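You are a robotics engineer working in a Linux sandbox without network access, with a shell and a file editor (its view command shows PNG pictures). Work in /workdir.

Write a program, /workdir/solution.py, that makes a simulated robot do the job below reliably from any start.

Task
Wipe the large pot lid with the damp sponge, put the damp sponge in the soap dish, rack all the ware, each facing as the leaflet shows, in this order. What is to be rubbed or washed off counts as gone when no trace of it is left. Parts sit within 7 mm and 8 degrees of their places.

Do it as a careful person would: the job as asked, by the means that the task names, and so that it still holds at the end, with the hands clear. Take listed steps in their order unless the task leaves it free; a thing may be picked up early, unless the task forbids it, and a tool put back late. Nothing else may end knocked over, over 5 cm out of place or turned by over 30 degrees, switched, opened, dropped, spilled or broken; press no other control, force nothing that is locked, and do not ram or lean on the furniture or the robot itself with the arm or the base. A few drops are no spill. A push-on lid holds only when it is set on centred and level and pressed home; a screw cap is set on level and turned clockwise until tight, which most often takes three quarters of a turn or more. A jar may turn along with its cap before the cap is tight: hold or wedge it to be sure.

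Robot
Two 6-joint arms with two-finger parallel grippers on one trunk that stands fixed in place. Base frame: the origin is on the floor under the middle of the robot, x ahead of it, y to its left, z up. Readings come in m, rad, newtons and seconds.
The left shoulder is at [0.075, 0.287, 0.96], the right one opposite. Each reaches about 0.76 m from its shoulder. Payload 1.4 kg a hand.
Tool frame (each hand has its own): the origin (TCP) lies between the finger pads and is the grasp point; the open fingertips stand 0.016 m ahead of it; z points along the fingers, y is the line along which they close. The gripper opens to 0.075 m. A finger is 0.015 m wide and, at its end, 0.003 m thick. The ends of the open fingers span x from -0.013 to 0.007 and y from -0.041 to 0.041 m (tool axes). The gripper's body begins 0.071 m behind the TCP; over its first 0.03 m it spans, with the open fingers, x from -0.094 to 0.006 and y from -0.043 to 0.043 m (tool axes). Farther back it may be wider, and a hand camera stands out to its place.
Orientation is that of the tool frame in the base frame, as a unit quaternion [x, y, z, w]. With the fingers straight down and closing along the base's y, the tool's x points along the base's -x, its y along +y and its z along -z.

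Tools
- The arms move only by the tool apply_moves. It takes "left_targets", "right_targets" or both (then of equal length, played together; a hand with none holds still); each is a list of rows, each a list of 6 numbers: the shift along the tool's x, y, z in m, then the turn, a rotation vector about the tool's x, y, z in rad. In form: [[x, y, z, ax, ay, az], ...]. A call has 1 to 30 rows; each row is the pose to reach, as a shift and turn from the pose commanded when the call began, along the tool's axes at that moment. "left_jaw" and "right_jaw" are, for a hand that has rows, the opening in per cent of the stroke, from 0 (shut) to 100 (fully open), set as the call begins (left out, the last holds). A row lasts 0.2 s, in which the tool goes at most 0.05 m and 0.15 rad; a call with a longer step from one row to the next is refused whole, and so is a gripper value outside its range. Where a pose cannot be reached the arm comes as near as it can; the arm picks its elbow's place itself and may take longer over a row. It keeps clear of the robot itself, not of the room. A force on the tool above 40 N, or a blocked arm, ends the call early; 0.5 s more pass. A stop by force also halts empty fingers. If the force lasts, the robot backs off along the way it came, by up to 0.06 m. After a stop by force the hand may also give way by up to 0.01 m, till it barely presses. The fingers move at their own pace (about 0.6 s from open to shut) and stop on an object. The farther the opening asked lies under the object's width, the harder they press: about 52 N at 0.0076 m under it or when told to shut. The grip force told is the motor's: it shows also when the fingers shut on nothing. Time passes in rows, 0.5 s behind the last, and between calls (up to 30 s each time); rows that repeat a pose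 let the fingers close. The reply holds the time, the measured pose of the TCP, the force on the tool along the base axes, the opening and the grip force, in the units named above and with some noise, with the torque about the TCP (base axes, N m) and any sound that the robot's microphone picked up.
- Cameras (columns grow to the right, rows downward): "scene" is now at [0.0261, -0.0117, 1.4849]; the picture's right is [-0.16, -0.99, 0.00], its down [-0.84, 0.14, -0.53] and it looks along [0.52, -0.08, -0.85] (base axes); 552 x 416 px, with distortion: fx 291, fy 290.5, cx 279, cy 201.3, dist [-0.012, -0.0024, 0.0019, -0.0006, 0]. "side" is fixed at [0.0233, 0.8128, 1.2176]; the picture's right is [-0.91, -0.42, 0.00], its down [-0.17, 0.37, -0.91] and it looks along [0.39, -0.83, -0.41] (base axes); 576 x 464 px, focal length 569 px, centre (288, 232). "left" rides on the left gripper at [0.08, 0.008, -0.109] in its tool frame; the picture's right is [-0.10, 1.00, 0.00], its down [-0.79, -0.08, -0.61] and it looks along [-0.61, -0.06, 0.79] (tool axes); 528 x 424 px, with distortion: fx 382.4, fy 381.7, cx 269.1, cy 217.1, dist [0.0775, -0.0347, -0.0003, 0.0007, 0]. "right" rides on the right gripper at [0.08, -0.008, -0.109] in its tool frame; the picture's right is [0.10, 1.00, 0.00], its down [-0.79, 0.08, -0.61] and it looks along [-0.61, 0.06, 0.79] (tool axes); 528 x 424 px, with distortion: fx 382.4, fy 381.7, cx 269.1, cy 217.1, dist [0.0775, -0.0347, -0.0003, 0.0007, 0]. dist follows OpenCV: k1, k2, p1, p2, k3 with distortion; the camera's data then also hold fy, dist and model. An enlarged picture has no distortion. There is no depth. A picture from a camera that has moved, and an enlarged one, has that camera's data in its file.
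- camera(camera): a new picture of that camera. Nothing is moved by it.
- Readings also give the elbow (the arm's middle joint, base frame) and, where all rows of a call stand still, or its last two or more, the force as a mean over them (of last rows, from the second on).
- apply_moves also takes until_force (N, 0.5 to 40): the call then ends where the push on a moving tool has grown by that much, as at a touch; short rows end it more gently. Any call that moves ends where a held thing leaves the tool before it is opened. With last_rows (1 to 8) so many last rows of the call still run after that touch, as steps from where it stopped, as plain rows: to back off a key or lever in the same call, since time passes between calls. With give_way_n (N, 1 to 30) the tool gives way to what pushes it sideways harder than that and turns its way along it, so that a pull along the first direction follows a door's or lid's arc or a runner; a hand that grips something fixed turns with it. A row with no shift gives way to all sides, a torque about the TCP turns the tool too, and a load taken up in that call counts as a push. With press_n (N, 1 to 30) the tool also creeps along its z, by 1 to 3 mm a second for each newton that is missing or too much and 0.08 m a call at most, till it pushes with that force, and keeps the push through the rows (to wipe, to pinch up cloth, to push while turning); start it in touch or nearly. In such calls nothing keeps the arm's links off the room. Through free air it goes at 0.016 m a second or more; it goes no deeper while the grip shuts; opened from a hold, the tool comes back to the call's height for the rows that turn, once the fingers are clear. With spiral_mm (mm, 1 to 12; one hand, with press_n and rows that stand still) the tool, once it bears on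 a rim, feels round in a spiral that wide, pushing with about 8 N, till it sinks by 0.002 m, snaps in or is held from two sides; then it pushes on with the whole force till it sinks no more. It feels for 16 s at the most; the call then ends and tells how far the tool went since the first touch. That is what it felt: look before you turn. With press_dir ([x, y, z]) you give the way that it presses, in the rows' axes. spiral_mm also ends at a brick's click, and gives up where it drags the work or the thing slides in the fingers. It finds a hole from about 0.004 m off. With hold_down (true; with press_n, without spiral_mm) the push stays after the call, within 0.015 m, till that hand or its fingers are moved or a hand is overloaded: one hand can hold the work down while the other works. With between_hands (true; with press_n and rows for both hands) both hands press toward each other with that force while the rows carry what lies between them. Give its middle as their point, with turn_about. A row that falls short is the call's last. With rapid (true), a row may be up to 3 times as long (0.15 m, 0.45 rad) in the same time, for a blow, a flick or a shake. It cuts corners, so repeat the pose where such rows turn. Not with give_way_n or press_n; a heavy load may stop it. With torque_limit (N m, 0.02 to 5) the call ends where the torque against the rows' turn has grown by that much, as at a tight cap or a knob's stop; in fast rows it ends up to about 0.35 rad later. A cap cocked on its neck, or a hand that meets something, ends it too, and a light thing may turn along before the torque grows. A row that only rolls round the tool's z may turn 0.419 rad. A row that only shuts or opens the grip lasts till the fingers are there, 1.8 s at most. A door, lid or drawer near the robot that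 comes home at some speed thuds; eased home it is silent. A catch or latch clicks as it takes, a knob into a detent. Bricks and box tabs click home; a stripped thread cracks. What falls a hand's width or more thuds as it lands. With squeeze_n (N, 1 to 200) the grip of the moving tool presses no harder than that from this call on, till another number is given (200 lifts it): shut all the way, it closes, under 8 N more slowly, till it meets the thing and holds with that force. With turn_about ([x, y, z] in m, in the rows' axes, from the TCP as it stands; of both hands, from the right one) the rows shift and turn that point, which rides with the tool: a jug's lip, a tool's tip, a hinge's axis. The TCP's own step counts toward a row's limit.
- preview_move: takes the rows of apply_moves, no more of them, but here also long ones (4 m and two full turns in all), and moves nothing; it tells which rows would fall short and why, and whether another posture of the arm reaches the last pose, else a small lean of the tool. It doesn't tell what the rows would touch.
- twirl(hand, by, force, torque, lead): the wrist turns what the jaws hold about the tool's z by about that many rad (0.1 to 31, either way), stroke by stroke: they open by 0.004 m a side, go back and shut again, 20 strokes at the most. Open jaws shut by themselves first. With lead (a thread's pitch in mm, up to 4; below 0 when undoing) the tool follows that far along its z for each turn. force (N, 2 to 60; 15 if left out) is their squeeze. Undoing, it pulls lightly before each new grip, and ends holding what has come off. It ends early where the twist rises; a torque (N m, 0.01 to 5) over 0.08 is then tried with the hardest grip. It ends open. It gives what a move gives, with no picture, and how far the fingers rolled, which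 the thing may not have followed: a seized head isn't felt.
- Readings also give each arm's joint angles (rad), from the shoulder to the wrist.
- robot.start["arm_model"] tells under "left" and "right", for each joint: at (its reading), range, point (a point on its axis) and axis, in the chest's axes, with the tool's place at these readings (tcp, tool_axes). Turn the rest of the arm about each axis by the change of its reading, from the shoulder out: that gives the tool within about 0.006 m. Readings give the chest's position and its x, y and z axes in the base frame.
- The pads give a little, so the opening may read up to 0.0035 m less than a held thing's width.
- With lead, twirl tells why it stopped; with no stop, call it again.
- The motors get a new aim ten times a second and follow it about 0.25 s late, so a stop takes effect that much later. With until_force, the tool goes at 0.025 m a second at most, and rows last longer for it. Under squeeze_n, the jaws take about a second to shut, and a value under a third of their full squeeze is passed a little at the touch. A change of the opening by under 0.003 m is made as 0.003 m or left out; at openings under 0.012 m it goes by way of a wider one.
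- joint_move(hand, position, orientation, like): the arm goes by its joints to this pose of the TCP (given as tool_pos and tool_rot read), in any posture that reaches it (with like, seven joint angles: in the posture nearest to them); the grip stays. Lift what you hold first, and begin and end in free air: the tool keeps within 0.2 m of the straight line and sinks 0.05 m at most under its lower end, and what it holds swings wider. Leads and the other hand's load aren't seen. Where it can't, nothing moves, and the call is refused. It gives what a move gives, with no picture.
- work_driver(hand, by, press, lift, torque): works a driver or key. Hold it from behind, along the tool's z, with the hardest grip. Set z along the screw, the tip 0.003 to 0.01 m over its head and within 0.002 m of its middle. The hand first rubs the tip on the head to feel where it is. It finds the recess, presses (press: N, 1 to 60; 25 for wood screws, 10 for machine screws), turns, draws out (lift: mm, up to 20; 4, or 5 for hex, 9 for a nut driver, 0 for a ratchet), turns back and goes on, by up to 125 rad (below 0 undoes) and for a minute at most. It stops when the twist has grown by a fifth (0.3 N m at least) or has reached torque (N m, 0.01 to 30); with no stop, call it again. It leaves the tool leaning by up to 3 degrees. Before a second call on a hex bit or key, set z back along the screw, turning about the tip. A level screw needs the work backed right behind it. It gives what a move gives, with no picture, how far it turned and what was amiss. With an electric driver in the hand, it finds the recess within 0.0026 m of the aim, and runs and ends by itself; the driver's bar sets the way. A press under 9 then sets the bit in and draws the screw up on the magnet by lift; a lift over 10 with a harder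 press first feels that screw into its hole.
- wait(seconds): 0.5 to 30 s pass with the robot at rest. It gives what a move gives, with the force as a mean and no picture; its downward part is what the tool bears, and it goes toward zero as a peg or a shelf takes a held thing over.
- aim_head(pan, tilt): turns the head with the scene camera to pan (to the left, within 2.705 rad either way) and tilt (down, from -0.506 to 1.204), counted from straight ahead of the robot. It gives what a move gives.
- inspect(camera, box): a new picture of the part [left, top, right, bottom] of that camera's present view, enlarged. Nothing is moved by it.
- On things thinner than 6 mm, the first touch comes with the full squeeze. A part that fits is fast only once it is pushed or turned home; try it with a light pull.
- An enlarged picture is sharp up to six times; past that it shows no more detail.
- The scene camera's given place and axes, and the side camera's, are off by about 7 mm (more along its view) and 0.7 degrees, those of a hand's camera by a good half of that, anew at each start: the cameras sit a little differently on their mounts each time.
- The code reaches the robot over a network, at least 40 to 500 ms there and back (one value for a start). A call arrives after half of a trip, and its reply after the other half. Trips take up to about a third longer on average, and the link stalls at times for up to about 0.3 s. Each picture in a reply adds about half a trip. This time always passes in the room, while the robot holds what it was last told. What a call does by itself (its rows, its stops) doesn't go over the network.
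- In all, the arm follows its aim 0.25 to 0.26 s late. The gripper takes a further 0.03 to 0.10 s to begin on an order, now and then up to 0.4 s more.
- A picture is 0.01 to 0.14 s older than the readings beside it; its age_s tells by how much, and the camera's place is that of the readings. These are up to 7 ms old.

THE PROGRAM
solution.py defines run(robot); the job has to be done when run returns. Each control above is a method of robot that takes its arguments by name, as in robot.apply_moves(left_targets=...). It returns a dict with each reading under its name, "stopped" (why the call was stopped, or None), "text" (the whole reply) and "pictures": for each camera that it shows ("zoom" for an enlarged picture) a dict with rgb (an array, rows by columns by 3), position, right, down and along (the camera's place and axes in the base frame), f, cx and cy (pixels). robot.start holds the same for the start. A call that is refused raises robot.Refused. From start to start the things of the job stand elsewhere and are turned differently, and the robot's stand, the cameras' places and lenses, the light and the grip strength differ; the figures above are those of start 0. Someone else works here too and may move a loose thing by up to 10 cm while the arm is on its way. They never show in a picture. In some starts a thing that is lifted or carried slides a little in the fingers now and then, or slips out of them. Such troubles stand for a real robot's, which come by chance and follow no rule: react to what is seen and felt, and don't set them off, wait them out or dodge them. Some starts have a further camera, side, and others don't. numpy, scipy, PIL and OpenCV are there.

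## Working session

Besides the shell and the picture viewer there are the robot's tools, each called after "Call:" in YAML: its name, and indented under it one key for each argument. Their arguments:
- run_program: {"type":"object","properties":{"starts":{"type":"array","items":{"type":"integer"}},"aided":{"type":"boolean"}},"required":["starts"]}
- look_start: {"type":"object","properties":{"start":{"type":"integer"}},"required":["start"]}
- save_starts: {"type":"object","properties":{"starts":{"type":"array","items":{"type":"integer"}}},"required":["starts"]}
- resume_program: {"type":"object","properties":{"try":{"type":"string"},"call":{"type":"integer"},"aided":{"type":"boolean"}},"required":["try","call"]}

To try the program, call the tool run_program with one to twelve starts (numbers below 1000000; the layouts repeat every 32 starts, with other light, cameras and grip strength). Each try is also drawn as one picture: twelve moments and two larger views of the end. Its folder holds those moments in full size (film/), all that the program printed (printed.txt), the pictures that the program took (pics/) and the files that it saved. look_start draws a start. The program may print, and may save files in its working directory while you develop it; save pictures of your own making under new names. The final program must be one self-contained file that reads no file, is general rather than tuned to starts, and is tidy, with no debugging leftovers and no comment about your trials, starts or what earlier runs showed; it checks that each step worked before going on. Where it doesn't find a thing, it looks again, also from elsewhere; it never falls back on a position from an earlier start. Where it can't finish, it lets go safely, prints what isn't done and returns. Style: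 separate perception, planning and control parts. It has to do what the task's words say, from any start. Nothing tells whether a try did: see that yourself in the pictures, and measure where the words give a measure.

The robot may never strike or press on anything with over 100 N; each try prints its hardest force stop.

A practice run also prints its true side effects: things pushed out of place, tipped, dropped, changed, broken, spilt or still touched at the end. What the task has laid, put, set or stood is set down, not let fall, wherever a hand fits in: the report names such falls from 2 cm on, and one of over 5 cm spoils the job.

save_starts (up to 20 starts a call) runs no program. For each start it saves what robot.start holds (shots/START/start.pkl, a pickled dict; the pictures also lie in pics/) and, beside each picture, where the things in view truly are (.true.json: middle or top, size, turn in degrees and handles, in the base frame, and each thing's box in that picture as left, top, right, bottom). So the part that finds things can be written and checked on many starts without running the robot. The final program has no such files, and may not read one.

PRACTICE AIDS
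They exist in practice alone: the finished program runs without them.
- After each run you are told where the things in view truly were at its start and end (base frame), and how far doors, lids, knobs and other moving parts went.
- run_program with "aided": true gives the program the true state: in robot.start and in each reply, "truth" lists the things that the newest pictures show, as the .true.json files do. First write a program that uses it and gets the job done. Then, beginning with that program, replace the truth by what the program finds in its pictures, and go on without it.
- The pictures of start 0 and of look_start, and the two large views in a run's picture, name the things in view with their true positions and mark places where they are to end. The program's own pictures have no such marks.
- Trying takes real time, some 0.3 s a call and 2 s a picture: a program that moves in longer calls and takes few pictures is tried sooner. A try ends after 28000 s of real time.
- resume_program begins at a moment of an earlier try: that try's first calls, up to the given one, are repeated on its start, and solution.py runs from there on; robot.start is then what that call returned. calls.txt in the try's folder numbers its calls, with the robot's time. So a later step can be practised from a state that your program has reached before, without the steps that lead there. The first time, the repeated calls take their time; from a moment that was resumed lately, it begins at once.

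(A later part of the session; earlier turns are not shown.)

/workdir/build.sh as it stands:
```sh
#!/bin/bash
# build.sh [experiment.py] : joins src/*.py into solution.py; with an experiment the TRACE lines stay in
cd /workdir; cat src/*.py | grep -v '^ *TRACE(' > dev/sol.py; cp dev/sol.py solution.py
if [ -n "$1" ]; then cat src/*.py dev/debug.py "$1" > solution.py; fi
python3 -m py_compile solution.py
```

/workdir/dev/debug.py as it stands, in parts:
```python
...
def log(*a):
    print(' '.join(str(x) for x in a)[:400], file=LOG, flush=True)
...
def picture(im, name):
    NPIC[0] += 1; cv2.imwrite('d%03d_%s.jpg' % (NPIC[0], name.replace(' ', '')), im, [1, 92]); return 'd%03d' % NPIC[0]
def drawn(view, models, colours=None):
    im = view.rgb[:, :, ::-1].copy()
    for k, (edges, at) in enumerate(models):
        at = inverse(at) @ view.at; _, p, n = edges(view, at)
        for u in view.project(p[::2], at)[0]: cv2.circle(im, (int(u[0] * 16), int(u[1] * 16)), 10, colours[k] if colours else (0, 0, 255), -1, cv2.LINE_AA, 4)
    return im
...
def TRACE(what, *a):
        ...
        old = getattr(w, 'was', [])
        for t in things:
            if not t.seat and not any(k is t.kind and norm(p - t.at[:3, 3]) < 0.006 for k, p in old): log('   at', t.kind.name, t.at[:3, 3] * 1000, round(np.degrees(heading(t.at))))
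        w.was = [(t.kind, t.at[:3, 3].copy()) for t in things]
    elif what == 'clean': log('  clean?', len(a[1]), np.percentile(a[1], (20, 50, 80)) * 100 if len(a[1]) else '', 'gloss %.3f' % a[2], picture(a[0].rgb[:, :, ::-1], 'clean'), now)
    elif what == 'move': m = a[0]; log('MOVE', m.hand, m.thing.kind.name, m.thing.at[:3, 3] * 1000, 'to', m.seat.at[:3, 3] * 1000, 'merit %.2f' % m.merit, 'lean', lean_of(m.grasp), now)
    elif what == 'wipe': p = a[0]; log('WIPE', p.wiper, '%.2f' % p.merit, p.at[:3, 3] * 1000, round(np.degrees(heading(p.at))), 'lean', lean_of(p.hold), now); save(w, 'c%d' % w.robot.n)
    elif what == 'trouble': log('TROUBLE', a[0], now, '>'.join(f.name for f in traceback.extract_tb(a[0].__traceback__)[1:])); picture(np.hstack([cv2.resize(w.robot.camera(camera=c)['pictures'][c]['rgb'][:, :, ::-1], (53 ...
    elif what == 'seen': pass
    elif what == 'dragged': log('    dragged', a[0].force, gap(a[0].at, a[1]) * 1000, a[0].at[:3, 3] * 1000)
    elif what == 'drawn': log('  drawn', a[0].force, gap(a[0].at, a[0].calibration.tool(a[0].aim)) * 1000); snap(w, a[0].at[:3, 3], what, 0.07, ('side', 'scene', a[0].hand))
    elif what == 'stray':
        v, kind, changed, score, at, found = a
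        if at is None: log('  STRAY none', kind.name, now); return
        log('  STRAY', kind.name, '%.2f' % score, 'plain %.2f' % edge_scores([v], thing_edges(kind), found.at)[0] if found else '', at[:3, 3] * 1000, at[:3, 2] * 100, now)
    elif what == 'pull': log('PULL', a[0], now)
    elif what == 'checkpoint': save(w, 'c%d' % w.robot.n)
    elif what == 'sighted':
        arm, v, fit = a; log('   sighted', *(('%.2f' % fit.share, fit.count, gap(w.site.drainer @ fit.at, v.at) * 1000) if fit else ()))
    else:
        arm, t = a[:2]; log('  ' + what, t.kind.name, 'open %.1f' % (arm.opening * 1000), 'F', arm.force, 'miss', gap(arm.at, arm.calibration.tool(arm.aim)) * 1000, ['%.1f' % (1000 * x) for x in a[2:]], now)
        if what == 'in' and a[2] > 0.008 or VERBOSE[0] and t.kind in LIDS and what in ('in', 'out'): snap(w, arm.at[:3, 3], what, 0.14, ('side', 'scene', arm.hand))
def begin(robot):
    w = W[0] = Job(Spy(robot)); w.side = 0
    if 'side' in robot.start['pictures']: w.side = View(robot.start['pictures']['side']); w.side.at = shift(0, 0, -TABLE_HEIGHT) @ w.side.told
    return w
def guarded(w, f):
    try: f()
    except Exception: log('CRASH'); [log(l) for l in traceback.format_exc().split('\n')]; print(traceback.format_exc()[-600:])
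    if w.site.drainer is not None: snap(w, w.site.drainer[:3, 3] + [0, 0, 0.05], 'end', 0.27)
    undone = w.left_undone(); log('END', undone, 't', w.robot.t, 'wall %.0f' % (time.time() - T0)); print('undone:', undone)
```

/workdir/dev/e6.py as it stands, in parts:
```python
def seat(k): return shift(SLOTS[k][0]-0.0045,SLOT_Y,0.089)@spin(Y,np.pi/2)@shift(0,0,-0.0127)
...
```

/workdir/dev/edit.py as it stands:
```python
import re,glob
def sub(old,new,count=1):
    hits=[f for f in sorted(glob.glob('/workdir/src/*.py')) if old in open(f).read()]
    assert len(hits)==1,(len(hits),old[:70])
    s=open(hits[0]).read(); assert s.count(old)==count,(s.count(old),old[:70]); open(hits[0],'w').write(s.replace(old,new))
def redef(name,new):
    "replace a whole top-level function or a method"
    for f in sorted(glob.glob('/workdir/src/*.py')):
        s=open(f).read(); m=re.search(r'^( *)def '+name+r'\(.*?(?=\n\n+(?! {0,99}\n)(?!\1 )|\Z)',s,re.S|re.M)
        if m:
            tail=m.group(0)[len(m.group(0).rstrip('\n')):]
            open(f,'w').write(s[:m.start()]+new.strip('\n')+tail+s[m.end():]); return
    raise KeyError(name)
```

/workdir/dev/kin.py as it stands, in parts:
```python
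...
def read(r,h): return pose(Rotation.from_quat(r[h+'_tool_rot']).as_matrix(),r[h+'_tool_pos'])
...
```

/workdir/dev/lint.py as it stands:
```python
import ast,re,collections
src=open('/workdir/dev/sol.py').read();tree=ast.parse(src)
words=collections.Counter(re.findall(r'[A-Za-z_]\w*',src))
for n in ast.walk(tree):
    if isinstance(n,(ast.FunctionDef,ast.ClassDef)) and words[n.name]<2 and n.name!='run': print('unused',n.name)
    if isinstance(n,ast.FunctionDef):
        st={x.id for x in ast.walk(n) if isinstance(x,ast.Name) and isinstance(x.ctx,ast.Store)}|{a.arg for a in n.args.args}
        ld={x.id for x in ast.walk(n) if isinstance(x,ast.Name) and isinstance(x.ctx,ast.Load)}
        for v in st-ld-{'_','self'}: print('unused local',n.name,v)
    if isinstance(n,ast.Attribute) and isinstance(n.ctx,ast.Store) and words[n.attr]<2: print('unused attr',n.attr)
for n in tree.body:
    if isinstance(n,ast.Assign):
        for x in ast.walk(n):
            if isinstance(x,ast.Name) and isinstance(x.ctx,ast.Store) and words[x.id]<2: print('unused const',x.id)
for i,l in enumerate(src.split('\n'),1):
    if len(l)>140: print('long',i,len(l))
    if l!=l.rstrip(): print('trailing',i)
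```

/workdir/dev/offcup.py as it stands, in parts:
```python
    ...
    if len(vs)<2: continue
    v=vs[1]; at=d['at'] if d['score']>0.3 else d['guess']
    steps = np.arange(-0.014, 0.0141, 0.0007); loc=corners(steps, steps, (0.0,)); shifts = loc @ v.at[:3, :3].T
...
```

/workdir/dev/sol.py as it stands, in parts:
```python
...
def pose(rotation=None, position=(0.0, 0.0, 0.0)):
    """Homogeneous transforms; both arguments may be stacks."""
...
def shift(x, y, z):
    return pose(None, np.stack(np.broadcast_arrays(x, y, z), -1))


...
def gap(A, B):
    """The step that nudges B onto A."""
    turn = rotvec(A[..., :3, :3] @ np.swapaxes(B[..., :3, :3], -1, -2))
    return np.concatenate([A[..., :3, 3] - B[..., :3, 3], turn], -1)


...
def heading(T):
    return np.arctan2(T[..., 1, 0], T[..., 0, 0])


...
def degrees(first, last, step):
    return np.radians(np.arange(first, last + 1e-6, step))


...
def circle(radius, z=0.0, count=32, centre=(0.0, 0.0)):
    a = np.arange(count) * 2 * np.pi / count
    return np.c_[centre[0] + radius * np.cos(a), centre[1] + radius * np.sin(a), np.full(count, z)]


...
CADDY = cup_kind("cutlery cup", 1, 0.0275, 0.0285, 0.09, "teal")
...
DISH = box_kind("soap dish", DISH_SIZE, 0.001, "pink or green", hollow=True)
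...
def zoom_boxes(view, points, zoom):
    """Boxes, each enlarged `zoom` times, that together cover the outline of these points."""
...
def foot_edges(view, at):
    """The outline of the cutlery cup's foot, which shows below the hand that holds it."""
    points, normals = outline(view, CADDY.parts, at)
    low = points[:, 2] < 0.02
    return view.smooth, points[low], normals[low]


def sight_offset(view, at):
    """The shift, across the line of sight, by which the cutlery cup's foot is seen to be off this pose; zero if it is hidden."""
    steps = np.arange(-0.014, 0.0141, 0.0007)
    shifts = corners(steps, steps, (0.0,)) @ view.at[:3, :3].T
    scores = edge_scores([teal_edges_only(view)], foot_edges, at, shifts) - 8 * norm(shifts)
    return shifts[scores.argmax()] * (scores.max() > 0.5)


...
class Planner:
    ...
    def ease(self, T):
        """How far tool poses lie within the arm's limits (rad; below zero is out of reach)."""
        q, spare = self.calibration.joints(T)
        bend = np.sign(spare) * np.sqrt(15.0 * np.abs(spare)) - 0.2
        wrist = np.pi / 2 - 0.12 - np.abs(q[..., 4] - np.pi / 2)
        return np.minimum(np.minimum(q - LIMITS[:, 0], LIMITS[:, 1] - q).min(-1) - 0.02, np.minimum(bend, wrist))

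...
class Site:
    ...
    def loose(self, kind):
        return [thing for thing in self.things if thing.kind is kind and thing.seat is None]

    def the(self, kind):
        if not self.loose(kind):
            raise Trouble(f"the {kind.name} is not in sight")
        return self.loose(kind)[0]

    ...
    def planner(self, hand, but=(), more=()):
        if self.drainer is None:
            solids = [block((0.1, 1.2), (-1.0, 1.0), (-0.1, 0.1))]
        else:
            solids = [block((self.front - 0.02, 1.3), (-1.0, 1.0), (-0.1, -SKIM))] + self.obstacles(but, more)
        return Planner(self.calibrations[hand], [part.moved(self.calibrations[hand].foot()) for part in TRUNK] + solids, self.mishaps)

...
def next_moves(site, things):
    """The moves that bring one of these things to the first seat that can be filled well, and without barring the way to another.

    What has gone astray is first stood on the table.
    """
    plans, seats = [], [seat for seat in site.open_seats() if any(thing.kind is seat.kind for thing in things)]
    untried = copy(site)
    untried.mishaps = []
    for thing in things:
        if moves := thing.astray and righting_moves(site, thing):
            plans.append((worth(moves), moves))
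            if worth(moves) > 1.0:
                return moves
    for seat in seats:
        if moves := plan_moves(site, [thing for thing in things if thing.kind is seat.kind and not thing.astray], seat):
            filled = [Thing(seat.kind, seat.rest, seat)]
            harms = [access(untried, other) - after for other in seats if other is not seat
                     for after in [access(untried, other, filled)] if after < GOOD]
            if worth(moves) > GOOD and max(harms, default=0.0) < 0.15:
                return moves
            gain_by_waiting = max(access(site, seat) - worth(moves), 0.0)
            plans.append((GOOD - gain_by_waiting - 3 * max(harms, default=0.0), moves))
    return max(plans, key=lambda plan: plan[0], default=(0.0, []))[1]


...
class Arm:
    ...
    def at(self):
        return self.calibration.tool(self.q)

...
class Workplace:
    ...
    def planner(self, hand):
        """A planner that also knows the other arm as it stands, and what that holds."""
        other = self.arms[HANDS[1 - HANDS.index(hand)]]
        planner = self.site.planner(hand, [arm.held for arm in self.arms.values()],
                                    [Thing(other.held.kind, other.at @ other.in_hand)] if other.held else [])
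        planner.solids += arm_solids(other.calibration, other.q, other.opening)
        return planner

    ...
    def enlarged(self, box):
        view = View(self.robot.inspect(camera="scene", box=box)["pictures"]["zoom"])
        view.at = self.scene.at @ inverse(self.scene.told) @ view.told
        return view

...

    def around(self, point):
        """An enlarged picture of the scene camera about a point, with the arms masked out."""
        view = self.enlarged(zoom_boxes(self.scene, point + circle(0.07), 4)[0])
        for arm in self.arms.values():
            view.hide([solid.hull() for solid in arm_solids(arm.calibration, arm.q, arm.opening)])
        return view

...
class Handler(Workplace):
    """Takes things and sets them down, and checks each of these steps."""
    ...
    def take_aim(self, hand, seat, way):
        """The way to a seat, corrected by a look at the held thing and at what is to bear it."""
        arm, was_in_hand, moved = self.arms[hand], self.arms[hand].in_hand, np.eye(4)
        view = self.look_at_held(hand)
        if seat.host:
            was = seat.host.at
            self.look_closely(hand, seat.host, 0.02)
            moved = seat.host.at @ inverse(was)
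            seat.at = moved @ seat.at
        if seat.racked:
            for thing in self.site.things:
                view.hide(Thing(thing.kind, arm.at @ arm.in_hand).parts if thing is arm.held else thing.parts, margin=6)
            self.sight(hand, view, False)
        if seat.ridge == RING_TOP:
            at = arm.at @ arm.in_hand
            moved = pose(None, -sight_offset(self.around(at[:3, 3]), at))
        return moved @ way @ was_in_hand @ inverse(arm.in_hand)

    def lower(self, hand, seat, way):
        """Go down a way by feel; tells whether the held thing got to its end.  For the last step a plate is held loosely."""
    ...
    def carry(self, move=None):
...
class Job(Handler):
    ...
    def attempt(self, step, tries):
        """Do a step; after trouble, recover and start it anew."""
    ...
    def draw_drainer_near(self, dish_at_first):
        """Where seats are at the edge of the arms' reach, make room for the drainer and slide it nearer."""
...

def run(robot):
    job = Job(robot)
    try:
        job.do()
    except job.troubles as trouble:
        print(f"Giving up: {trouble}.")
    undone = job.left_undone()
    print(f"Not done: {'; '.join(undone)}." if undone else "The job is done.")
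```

View /workdir/pics/m.png

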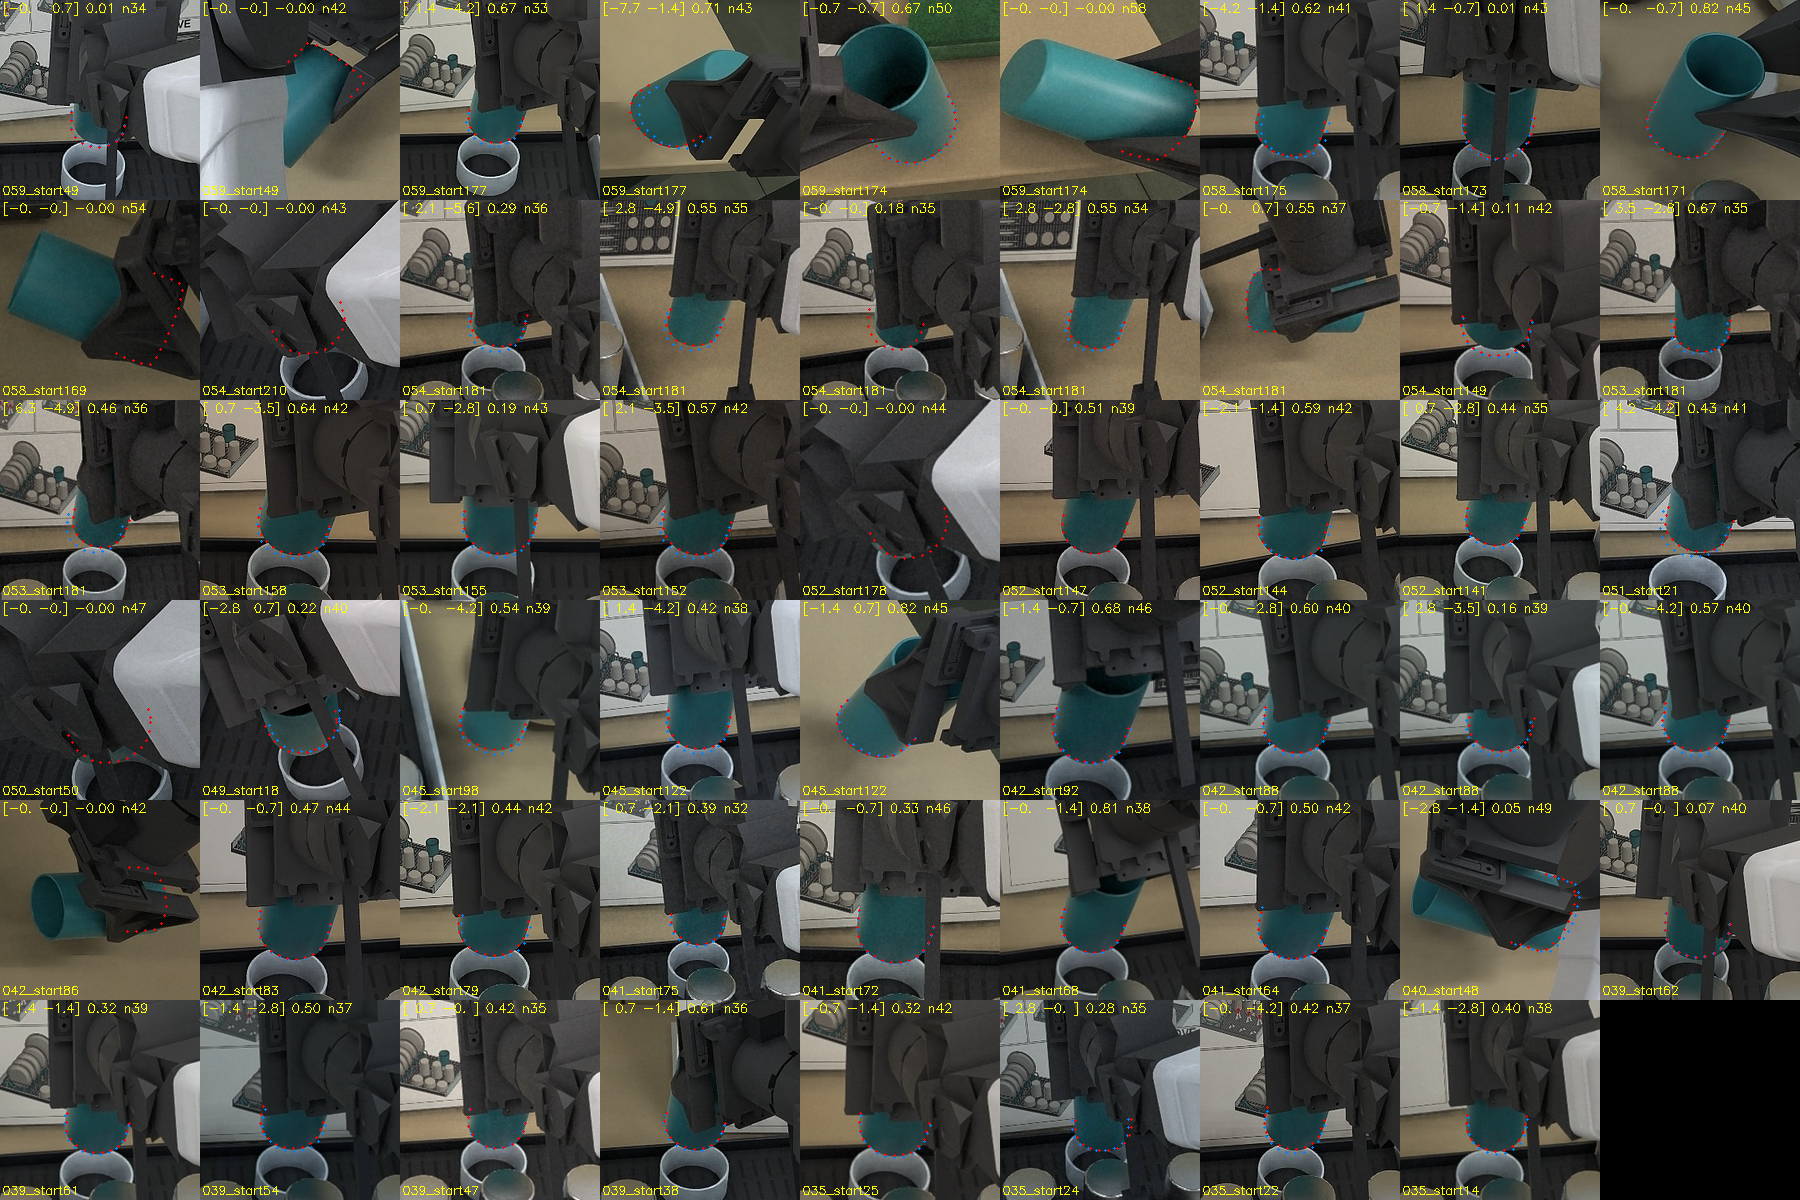

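```bash
cd /workdir/dev; export OMP_NUM_THREADS=1; python3 - <<'P'
from edit import *
sub('''    def around(self, point):
        """An enlarged picture of the scene camera about a point, with the arms masked out."""
        view = self.enlarged(zoom_boxes(self.scene, point + circle(0.07), 4)[0])
''','''    def close_up(self, point):
        return self.enlarged(zoom_boxes(self.scene, point + circle(0.07), 4)[0])

    def around(self, point):
        """An enlarged picture of the scene camera about a point, with the arms masked out."""
        view = self.close_up(point)
''')
sub('-sight_offset(self.around(at[:3, 3]), at)','-sight_offset(self.close_up(at[:3, 3]), at)')
sub('low = points[:, 2] < 0.02\n','low = points[:, 2] < 0.015\n')
P
cd ..; ./build.sh; sed -i 's/v=vs\[1\]; /v=vs[1]; v.hidden=v.hidden*0; /' dev/offcup.py; python3 dev/offcup.py; ls shots start0/pics | head -30; grep -l truth dev/*.py | head -3
```

```text
159
shots:
0
1
10
11
12
13
14
15
16
17
18
19
2
20
21
22
23
24
25
26
27
28
29
3
30
31
4
5
6
```

View /workdir/pics/m.png

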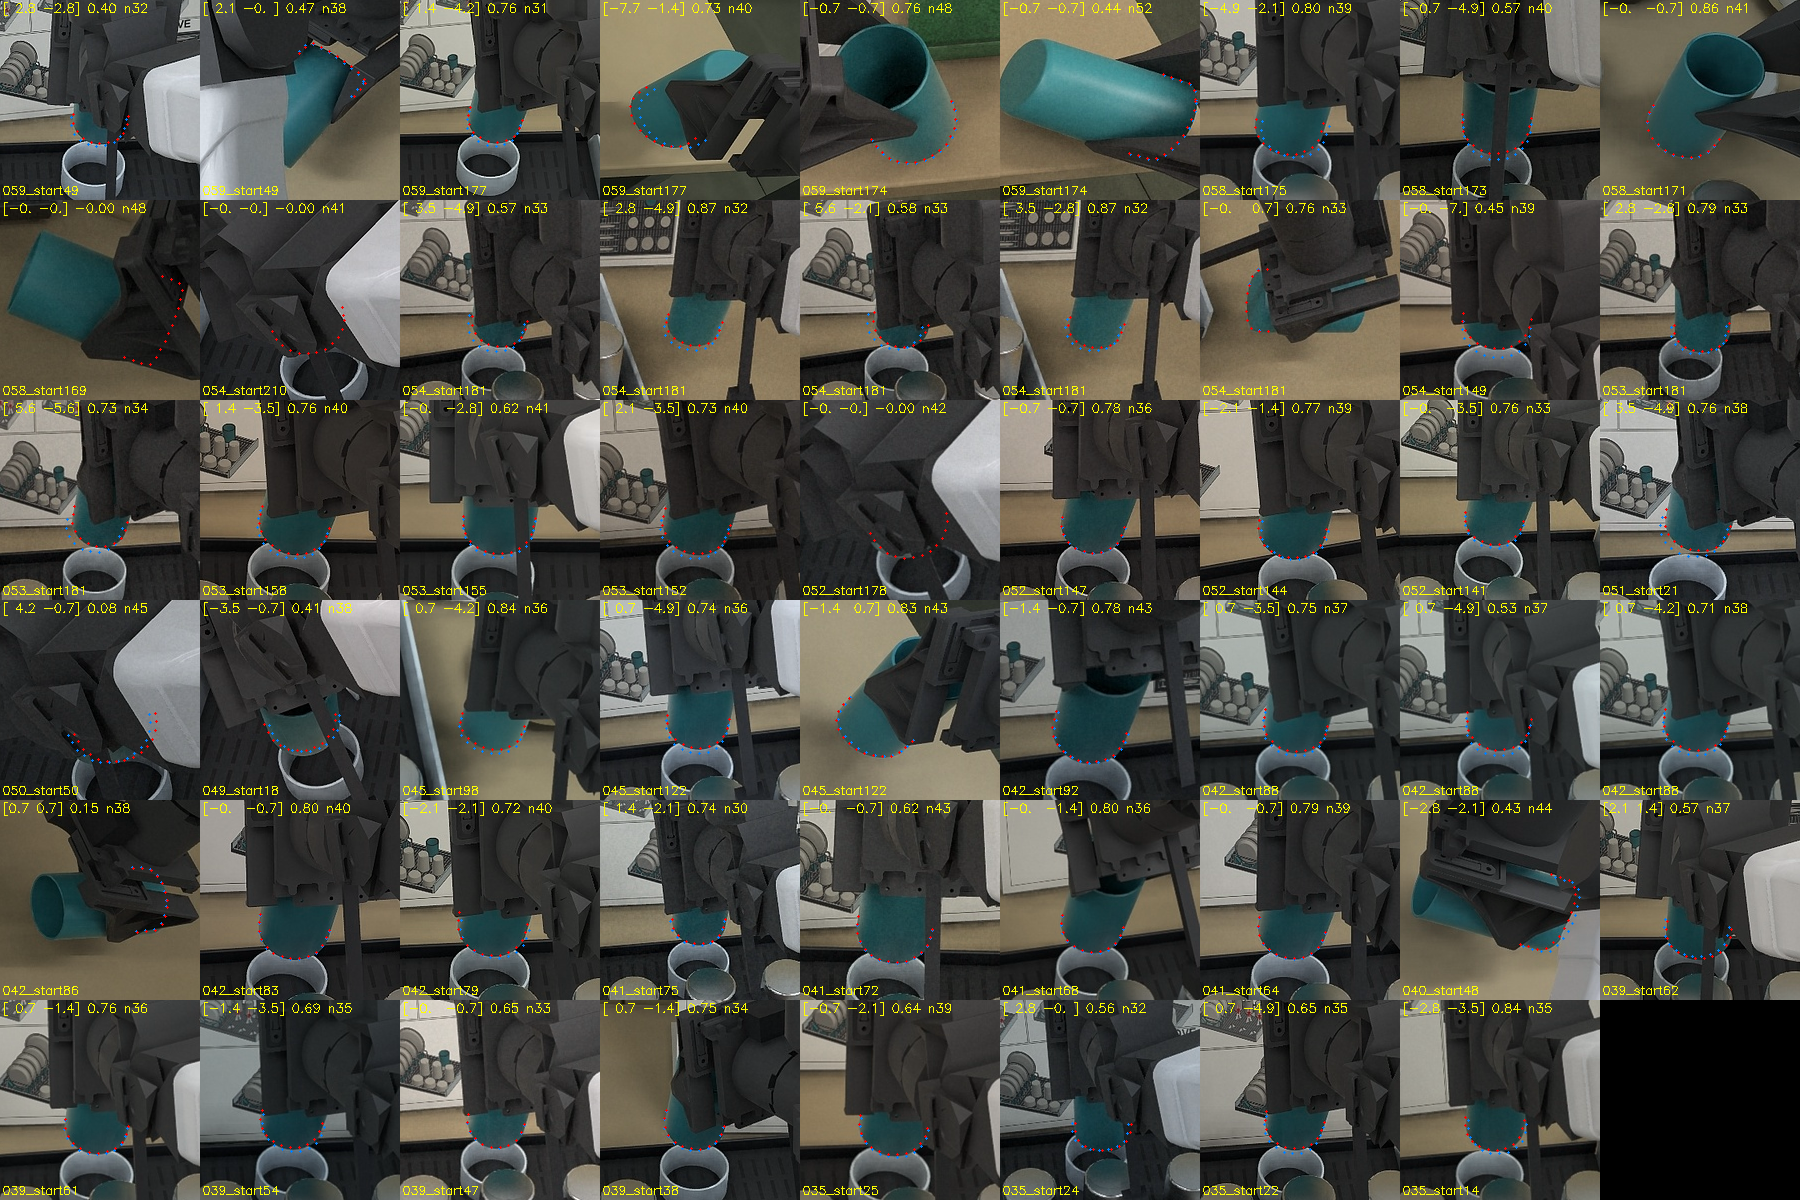

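```bash
cd /workdir/dev; python3 - <<'P'
from edit import *
sub('(scores.max() > 0.5)\n','(scores.max() > 0.35)\n')
sub('''            moved = pose(None, -sight_offset(self.close_up(at[:3, 3]), at))
''','''            offset = sight_offset(self.close_up(at[:3, 3]), at)
            moved = pose(None, -np.array([offset] * (len(way) - 2) + [offset * [1, 1, 0]] * 2))
''')
sub('''        """The way to a seat, corrected by a look at the held thing and at what is to bear it."""
''','''        """The way to a seat, corrected by a look at the held thing and at what is to bear it.

        The ring leaves the cutlery cup little play and may be out of the hand's view, so there the scene camera has the last word.
        """
''')
sub('''    What has gone astray is first stood on the table.
''','''    What has gone astray is first stood on the table.  The way to a seat is kept open even after failures there.
''')
s=open('debug.py').read()
s=s.replace("    elif what == 'seen': pass\n","""    elif what == 'seen': pass
    elif what == 'offset':
        v, at, off, score = a; log('   OFFSET', off * 1000, '%.2f' % score, 'cup middle', (at @ shift(0, 0, 0.045))[:3, 3] * 1000, 'drainer', w.site.drainer[:3, 3] * 1000, '%.1f' % np.degrees(heading(w.site.drainer)), picture(drawn(v, [(foot_edges, at), (foot_edges, pose(None, off) @ at)], [(255, 128, 0), (0, 0, 255)]), 'offset'))
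        truth = w.robot.last.get('truth') or []
        for t in (truth.items() if isinstance(truth, dict) else truth):
            if any(k in str(t) for k in ('cup', 'caddy', 'drain', 'rack', 'holder')): log('   TRUTH', t)
""")
open('debug.py','w').write(s)
open('ring.py','w').write('''def run(robot):
    w = begin(robot); site = w.site; lower = Handler.lower; count = []
    def twice(self, hand, seat, way):
        ok = lower(self, hand, seat, way); arm = self.arms[hand]
        if seat.racked:
            count.append(ok); log('LOWERED', ok, gap(arm.at, way[-2]) * 1000, 'ease %.2f' % self.planner(hand).ease(way).min())
        return ok and (not seat.racked or len(count) > 1)
    Handler.lower = twice
    def part():
        w.attempt(w.get_ready, 3); w.attempt(lambda: w.draw_drainer_near(copy(site.the(DISH))), 6)
        moves = next_moves(site, site.loose(CADDY)); w.carry(moves[0])
        if len(moves) > 1: w.carry(next_moves(site, site.loose(CADDY))[0])
    guarded(w, part); print(count)
    raise RuntimeError('experiment only')
''')
P
cd ..; ./build.sh dev/ring.py
```

```text
(no output)
```

Call:
run_program:
  starts: [245,181,149,175,88,49]
  aided: true

```text
start 245: the program crashed; ended at 430 s after 269 calls; force stops 0; side effects: none; picture: runs/067_start245/film.png
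truly, at the start (base frame, m): 
truly, at the end (base frame, m): 
undone: ['wiping the large lid', 'putting the sponge in the soap dish', 'racking a large lid', 'racking a small lid', 'racking a plate', 'racking a plate', 'racking a plate', 'racking a tumbler', 'racking a tumbler', 'racking a tumbler', 'racking a bowl', 'racking a bowl', 'racking a bowl', 'pushing the drainer back']
[np.True_, np.True_]
Traceback (most recent call last):
  File "solution.py", line 2829, in run
    raise RuntimeError('experiment only')
RuntimeError: experiment only

start 181: the program crashed; ended at 395 s after 232 calls; force stops 0; side effects: none; picture: runs/067_start181/film.png
truly, at the start (base frame, m): 
truly, at the end (base frame, m): 
undone: ['wiping the large lid', 'putting the sponge in the soap dish', 'racking a large lid', 'racking a small lid', 'racking a plate', 'racking a plate', 'racking a plate', 'racking a tumbler', 'racking a tumbler', 'racking a tumbler', 'racking a bowl', 'racking a bowl', 'racking a bowl', 'pushing the drainer back']
[np.True_, np.True_]
Traceback (most recent call last):
  File "solution.py", line 2829, in run
    raise RuntimeError('experiment only')
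RuntimeError: experiment only

start 149: the program crashed; ended at 291 s after 171 calls; force stops 0; side effects: none; picture: runs/067_start149/film.png
truly, at the start (base frame, m): 
truly, at the end (base frame, m): 
  ~~~~~~~~^^^^^^^^^^^^^^^^^^^^^^
  File "solution.py", line 2381, in put
    self.go(hand, way[0])
    ~~~~~~~^^^^^^^^^^^^^^
  File "solution.py", line 2059, in go
    arm.travel(planner.route(arm.aim, arm.calibration.joints(T)[0], body), jaw)
    ~~~~~~~~~~^^^^^^^^^^^^^^^^^^^^^^^^^^^^^^^^^^^^^^^^^^^^^^^^^^^^^^^^^^^^^^^^^
  File "solution.py", line 2008, in travel
    raise Trouble(f"the {self.hand} arm did not get to its goal, {str(self.stopped or 'it fell short').split(';')[0]}")
solx.Trouble: the right arm did not get to its goal, stopped in row 7 (right hand): the held thing left the tool

undone: ['wiping the large lid', 'putting the sponge in the soap dish', 'racking a large lid', 'racking a small lid', 'racking a plate', 'racking a plate', 'racking a plate', 'racking a tumbler', 'racking a tumbler', 'racking a tumbler', 'racking a bowl', 'racking a bowl', 'racking a bowl', 'racking a cutlery cup', 'pushing the drainer back']
[]
Traceback (most recent call last):
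  File "solution.py", line 2829, in run
    raise RuntimeError('experiment only')
RuntimeError: experiment only

start 175: the program crashed; ended at 173 s after 94 calls; force stops 0; side effects: none; picture: runs/067_start175/film.png
truly, at the start (base frame, m): 
truly, at the end (base frame, m): 
undone: ['wiping the large lid', 'putting the sponge in the soap dish', 'racking a large lid', 'racking a small lid', 'racking a plate', 'racking a plate', 'racking a plate', 'racking a tumbler', 'racking a tumbler', 'racking a tumbler', 'racking a bowl', 'racking a bowl', 'racking a bowl']
[np.True_, np.True_]
Traceback (most recent call last):
  File "solution.py", line 2829, in run
    raise RuntimeError('experiment only')
RuntimeError: experiment only

start 88: the program crashed; ended at 180 s after 100 calls; force stops 0; side effects: none; picture: runs/067_start88/film.png
truly, at the start (base frame, m): 
truly, at the end (base frame, m): 
undone: ['wiping the large lid', 'putting the sponge in the soap dish', 'racking a large lid', 'racking a small lid', 'racking a plate', 'racking a plate', 'racking a plate', 'racking a tumbler', 'racking a tumbler', 'racking a tumbler', 'racking a bowl', 'racking a bowl', 'racking a bowl']
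[np.True_, np.True_]
Traceback (most recent call last):
  File "solution.py", line 2829, in run
    raise RuntimeError('experiment only')
RuntimeError: experiment only

start 49: the program crashed; ended at 193 s after 95 calls; force stops 0; side effects: none; picture: runs/067_start49/film.png
truly, at the start (base frame, m): 
truly, at the end (base frame, m): 
undone: ['wiping the large lid', 'putting the sponge in the soap dish', 'racking a large lid', 'racking a small lid', 'racking a plate', 'racking a plate', 'racking a plate', 'racking a tumbler', 'racking a tumbler', 'racking a tumbler', 'racking a bowl', 'racking a bowl', 'racking a bowl']
[np.True_, np.True_]
Traceback (most recent call last):
  File "solution.py", line 2829, in run
    raise RuntimeError('experiment only')
RuntimeError: experiment only
```

```bash
cd /workdir; ./build.sh; for d in runs/067_*; do echo == $d; grep -E "OFFSET|TRUTH|LOWERED|TROUBLE|CRASH|MOVE|  in cut|END" $d/log.txt | cut -c1-200; done
```

```text
== runs/067_start149
MOVE right tumbler [ 498.5 -179.1   -0. ] to [ 374.1 -153.6    0. ] merit 2.94 lean 20 t 160 c88 w150 p30
MOVE right cutlery cup [ 409.1 -491.8   -0. ] to [749.4 -61.8  15.3] merit 1.41 lean 65 t 251 c152 w257 p51
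CRASH
END ['wiping the large lid', 'putting the sponge in the soap dish', 'racking a large lid', 'racking a small lid', 'racking a plate', 'racking a plate', 'racking a plate', 'racking a tumbler', 'racking
== runs/067_start175
MOVE right cutlery cup [ 420.9 -548.8   -0. ] to [ 699.5 -108.9   15.3] merit 2.61 lean 50 t 119 c56 w94 p14
   OFFSET [ 0.6 -0.   0.4] 0.72 cup middle [ 692.9 -109.7  134.3] drainer [605.2 -12.8   0. ] 1.2 d005
  in cutlery cup open 56.7 F [0.3 0.3 1.1] miss [-0.3  1.9 -0.3  7.1  0.7  0.6] ['2.0'] t 148 c75 w121 p14
  in cutlery cup open 56.7 F [ 3.9  0.7 -0.3] miss [  5.6   1.7   5.1  14.3 -30.9  -2.9] ['7.7'] t 149 c76 w123 p14
  in cutlery cup open 56.7 F [-1.3 -1.3  0.9] miss [  3.6   0.8   3.2   1.1 -23.6  -1.7] ['4.9'] t 151 c77 w126 p14
  in cutlery cup open 56.7 F [-4.6 -1.4  2.5] miss [  1.6  -0.2   2.3  -3.1 -12.   -0.1] ['2.8'] t 153 c78 w129 p14
LOWERED True [  1.6  -0.2   2.3  -3.1 -12.   -0.1] ease 0.22
   OFFSET [1.8 2.1 1.2] 0.76 cup middle [ 694.4 -110.9  129.5] drainer [605.2 -12.8   0. ] 1.2 d007
  in cutlery cup open 56.7 F [-0.6  0.  -0.4] miss [ 0.8  0.6  1.5  0.1 -5.1 -0.2] ['1.8'] t 164 c87 w143 p14
  in cutlery cup open 56.7 F [ 3.7  1.1 -0.3] miss [  4.8   1.3   4.8   9.  -30.9  -0.3] ['6.9'] t 166 c88 w145 p14
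  in cutlery cup open 56.7 F [-1.9 -0.1 -0.5] miss [  3.2   0.7   4.3  15.  -24.3   3. ] ['5.4'] t 168 c89 w148 p14
  in cutlery cup open 56.7 F [-4.  -0.5  0.7] miss [  1.4   1.4   2.3  15.2 -15.1   3. ] ['3.0'] t 169 c90 w150 p14
LOWERED True [  1.4   1.4   2.3  15.2 -15.1   3. ] ease 0.42
END ['wiping the large lid', 'putting the sponge in the soap dish', 'racking a large lid', 'racking a small lid', 'racking a plate', 'racking a plate', 'racking a plate', 'racking a tumbler', 'racking
== runs/067_start181
MOVE right tumbler [ 499.1 -190.3   -0. ] to [ 420.  -163.9    0. ] merit 2.94 lean 20 t 121 c48 w97 p19
MOVE right cutlery cup [ 412.2 -505.6   -0. ] to [749.7 -75.9  15.3] merit 1.33 lean 65 t 332 c186 w323 p55
   OFFSET [ 4.9 -3.7  2.4] 0.67 cup middle [745.1 -80.3 135.4] drainer [643.5   6.9  -0. ] 8.8 d015
  in cutlery cup open 56.6 F [-4.1 -2.6  1.6] miss [-0.3 -0.2 -0.6 -3.5 11.2 -1.1] ['0.7'] t 370 c209 w357 p56
  in cutlery cup open 56.4 F [ 6.2  1.6 -1.2] miss [  3.2   0.7   6.7   5.2 -24.7  -0.5] ['7.5'] t 371 c210 w359 p56
  in cutlery cup open 56.4 F [-2.8 -0.4  0.7] miss [  0.5   0.2   4.9   4.6 -17.3   0.6] ['4.9'] t 372 c211 w362 p56
  in cutlery cup open 56.4 F [-6.3 -1.8  2.1] miss [-1.3  0.8  3.1  0.9  0.8  1.6] ['3.4'] t 374 c212 w364 p56
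LOWERED True [-1.3  0.8  3.1  0.9  0.8  1.6] ease 0.34
   OFFSET [ 1.9 -0.8  0.9] 0.68 cup middle [745.1 -78.6 134.6] drainer [643.5   6.9  -0. ] 8.8 d017
  in cutlery cup open 56.4 F [-4.7 -0.8  1.9] miss [ 0.1  0.3  2.3  4.6 -6.8  2.1] ['2.3'] t 385 c222 w379 p56
  in cutlery cup open 56.4 F [ 4.9  1.2 -1.4] miss [  1.3   2.1   3.2  10.  -17.8   0.8] ['4.0'] t 387 c223 w382 p56
  in cutlery cup open 56.4 F [ 2.2  1.7 -0.5] miss [  4.    4.5  -5.6 -13.3  31.2   0.6] ['4.0'] t 389 c224 w385 p56
  in cutlery cup open 56.2 F [-6.6 -1.5  3.4] miss [ 4.8  8.3  4.9 20.1 12.5 12.5] ['10.7'] t 390 c225 w388 p56
LOWERED True [ 4.8  8.3  4.9 20.1 12.5 12.5] ease 0.28
END ['wiping the large lid', 'putting the sponge in the soap dish', 'racking a large lid', 'racking a small lid', 'racking a plate', 'racking a plate', 'racking a plate', 'racking a tumbler', 'racking
== runs/067_start245
MOVE right tumbler [ 514.3 -188.5   -0. ] to [ 388.8 -164.     0. ] merit 2.94 lean 20 t 142 c61 w112 p21
MOVE right cutlery cup [ 424.5 -503.2   -0. ] to [764.4 -75.1  15.3] merit 1.32 lean 65 t 360 c221 w353 p59
   OFFSET [ 4.8 -5.8  3.8] 0.65 cup middle [760.3 -77.6 135.9] drainer [659.    8.7   0. ] 8.3 d015
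  in cutlery cup open 55.9 F [-3.8 -0.6  0.4] miss [-0.9  0.5 -0.2 -0.5  7.6  4.8] ['1.1'] t 404 c247 w391 p59
  in cutlery cup open 55.9 F [ 4.6  1.8 -1.7] miss [  3.8   1.4   6.   -1.2 -21.4   3.6] ['7.2'] t 405 c248 w393 p59
  in cutlery cup open 55.9 F [-3.  -1.3  0.4] miss [  2.    0.5   5.1   0.3 -18.5   2.5] ['5.5'] t 407 c249 w396 p59
  in cutlery cup open 55.9 F [-7.5 -1.9  3.8] miss [ 0.3  1.6  2.9  1.7 -4.8  4.4] ['3.4'] t 408 c250 w399 p59
LOWERED True [ 0.3  1.6  2.9  1.7 -4.8  4.4] ease 0.39
   OFFSET [ 3.3 -0.8  2.6] 0.63 cup middle [757.4 -76.  132. ] drainer [659.    8.7   0. ] 8.3 d017
  in cutlery cup open 55.9 F [-2.9 -0.5  0.9] miss [-0.6 -0.1 -2.1 -2.3 11.2  2.3] ['2.2'] t 422 c262 w419 p60
  in cutlery cup open 55.9 F [ 6.9  1.6 -2.6] miss [  3.1   2.1   6.3   6.1 -15.    5.4] ['7.3'] t 423 c263 w421 p60
  in cutlery cup open 55.9 F [-1.7 -1.6  0.5] miss [  0.1   0.9   3.1   2.9 -11.3   7.7] ['3.2'] t 425 c264 w424 p60
  in cutlery cup open 55.9 F [-7.  -1.7  3. ] miss [-2.2  1.7  1.3  2.6  4.9  6.6] ['3.1'] t 426 c265 w426 p60
LOWERED True [-2.2  1.7  1.3  2.6  4.9  6.6] ease 0.42
END ['wiping the large lid', 'putting the sponge in the soap dish', 'racking a large lid', 'racking a small lid', 'racking a plate', 'racking a plate', 'racking a plate', 'racking a tumbler', 'racking
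== runs/067_start49
MOVE right cutlery cup [ 434.7 -575.1   -0. ] to [ 707.6 -142.5   15.3] merit 2.61 lean 50 t 122 c45 w90 p13
   OFFSET [ 3.5 -0.9  2.3] 0.67 cup middle [ 697.9 -143.2  131.4] drainer [617.2 -42.7   0. ] -1.1 d005
  in cutlery cup open 56.2 F [-0.1  0.   0. ] miss [-0.7 -0.6 -0.8 -0.5  0.2 -4. ] ['1.2'] t 164 c73 w132 p13
  in cutlery cup open 56.2 F [ 4.1  0.8 -0.7] miss [  5.3  -0.4   6.4   7.1 -35.   -8.1] ['8.3'] t 166 c74 w135 p13
  in cutlery cup open 56.2 F [-1.  -1.4 -0.1] miss [  3.8  -0.1   3.5  -2.5 -28.8  -6.8] ['5.1'] t 169 c78 w142 p13
  in cutlery cup open 56.2 F [-2.1 -1.3  0. ] miss [  1.1  -1.3  -0.1  -1.3 -14.7  -1.7] ['1.7'] t 171 c79 w145 p13
LOWERED True [  1.1  -1.3  -0.1  -1.3 -14.7  -1.7] ease 0.52
   OFFSET [ 1.2 -0.1  0.8] 0.75 cup middle [ 703.  -143.7  131.1] drainer [617.2 -42.7   0. ] -1.1 d008
  in cutlery cup open 56.2 F [-0.7 -0.5  0.6] miss [ 0.2 -0.1 -0.7 -0.1  0.4 -0.4] ['0.7'] t 184 c88 w164 p14
  in cutlery cup open 56.2 F [ 3.3  0.8 -1.7] miss [  5.2   1.2   4.7   7.1 -28.9   0. ] ['7.1'] t 185 c89 w166 p14
  in cutlery cup open 56.2 F [-1.5 -0.6  0.6] miss [  2.7   1.    2.2   6.  -23.2  -0.5] ['3.7'] t 187 c90 w170 p14
  in cutlery cup open 56.2 F [-2.2  0.2  0.1] miss [ 1.9  0.9  0.5  2.  -7.8  0.7] ['2.1'] t 189 c91 w173 p14
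LOWERED True [ 1.9  0.9  0.5  2.  -7.8  0.7] ease 0.55
END ['wiping the large lid', 'putting the sponge in the soap dish', 'racking a large lid', 'racking a small lid', 'racking a plate', 'racking a plate', 'racking a plate', 'racking a tumbler', 'racking
== runs/067_start88
MOVE right cutlery cup [ 448.7 -509.4   -0. ] to [714.6 -96.   15.3] merit 2.56 lean 55 t 119 c54 w92 p12
   OFFSET [-0.  -0.7  0. ] 0.45 cup middle [711.9 -98.6 136. ] drainer [619.6  -0.7   0. ] 1.7 d005
  in cutlery cup open 56.1 F [-2.1 -1.1  0.3] miss [-0.2 -0.3  0.8 -1.1 -0.2 -1. ] ['0.9'] t 152 c78 w128 p12
  in cutlery cup open 56.1 F [ 3.9  0.9 -1.6] miss [  3.3   0.1   6.6   8.1 -35.   -5.2] ['7.4'] t 154 c79 w130 p12
  in cutlery cup open 55.9 F [-1.7 -0.3  0.6] miss [  1.8  -1.    4.7   0.3 -34.5  -0.1] ['5.2'] t 156 c80 w134 p12
  in cutlery cup open 55.9 F [-3.1 -1.   0.7] miss [  0.8  -0.4   1.2  -9.3 -14.3  -1. ] ['1.5'] t 157 c81 w137 p12
LOWERED True [  0.8  -0.4   1.2  -9.3 -14.3  -1. ] ease 0.34
   OFFSET [0.6 0.7 0.4] 0.70 cup middle [707.2 -97.2 131.3] drainer [619.6  -0.7   0. ] 1.7 d007
  in cutlery cup open 55.9 F [-0.3 -0.4  0.5] miss [ 0.1  0.2  1.8  0.9  9.2 -1. ] ['1.8'] t 172 c93 w159 p13
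  in cutlery cup open 55.9 F [ 4.8  1.  -1.7] miss [  4.1  -0.3   4.4   9.2 -16.8  -3. ] ['6.1'] t 173 c94 w161 p13
  in cutlery cup open 55.9 F [-1.6 -0.7  0.3] miss [  1.7   0.6   3.3   6.1 -12.6  -3.1] ['3.8'] t 175 c95 w165 p13
  in cutlery cup open 55.9 F [-3.5 -1.1  0.5] miss [ 0.4 -0.6  2.2  3.3 -5.2 -6.1] ['2.3'] t 177 c96 w168 p13
LOWERED True [ 0.4 -0.6  2.2  3.3 -5.2 -6.1] ease 0.42
END ['wiping the large lid', 'putting the sponge in the soap dish', 'racking a large lid', 'racking a small lid', 'racking a plate', 'racking a plate', 'racking a plate', 'racking a tumbler', 'racking
```

```bash
cd /workdir; ./build.sh; python3 dev/lint.py; grep -c "TRACE" solution.py; cp solution.py dev/clean_068.py; rm -rf dev/src_068; cp -r src dev/src_068; diff dev/clean_066.py solution.py; tail -9 solution.py
```

```text
0
867a868,882
> def foot_edges(view, at):
>     """The outline of the cutlery cup's foot, which shows below the hand that holds it."""
>     points, normals = outline(view, CADDY.parts, at)
>     low = points[:, 2] < 0.015
>     return view.smooth, points[low], normals[low]
> 
> 
> def sight_offset(view, at):
>     """The shift, across the line of sight, by which the cutlery cup's foot is seen to be off this pose; zero if it is hidden."""
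>     steps = np.arange(-0.014, 0.0141, 0.0007)
>     shifts = corners(steps, steps, (0.0,)) @ view.at[:3, :3].T
>     scores = edge_scores([teal_edges_only(view)], foot_edges, at, shifts) - 8 * norm(shifts)
>     return shifts[scores.argmax()] * (scores.max() > 0.35)
> 
> 
1684c1699
<     What has gone astray is first stood on the table.
---
>     What has gone astray is first stood on the table.  The way to a seat is kept open even after failures there.
1686a1702,1703
>     untried = copy(site)
>     untried.mishaps = []
1695,1696c1712,1713
<             harms = [access(site, other) - after for other in seats if other is not seat
<                      for after in [access(site, other, filled)] if after < GOOD]
---
>             harms = [access(untried, other) - after for other in seats if other is not seat
>                      for after in [access(untried, other, filled)] if after < GOOD]
2055a2073,2075
>     def close_up(self, point):
>         return self.enlarged(zoom_boxes(self.scene, point + circle(0.07), 4)[0])
> 
2058c2078
<         view = self.enlarged(zoom_boxes(self.scene, point + circle(0.07), 4)[0])
---
>         view = self.close_up(point)
2303c2323,2326
<         """The way to a seat, corrected by a look at the held thing and at what is to bear it."""
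---
>         """The way to a seat, corrected by a look at the held thing and at what is to bear it.
> 
>         The ring leaves the cutlery cup little play and may be out of the hand's view, so there the scene camera has the last word.
>         """
2314a2338,2341
>         if seat.ridge == RING_TOP:
>             at = arm.at @ arm.in_hand
>             offset = sight_offset(self.close_up(at[:3, 3]), at)
>             moved = pose(None, -np.array([offset] * (len(way) - 2) + [offset * [1, 1, 0]] * 2))

def run(robot):
    job = Job(robot)
    try:
        job.do()
    except job.troubles as trouble:
        print(f"Giving up: {trouble}.")
    undone = job.left_undone()
    print(f"Not done: {'; '.join(undone)}." if undone else "The job is done.")
```

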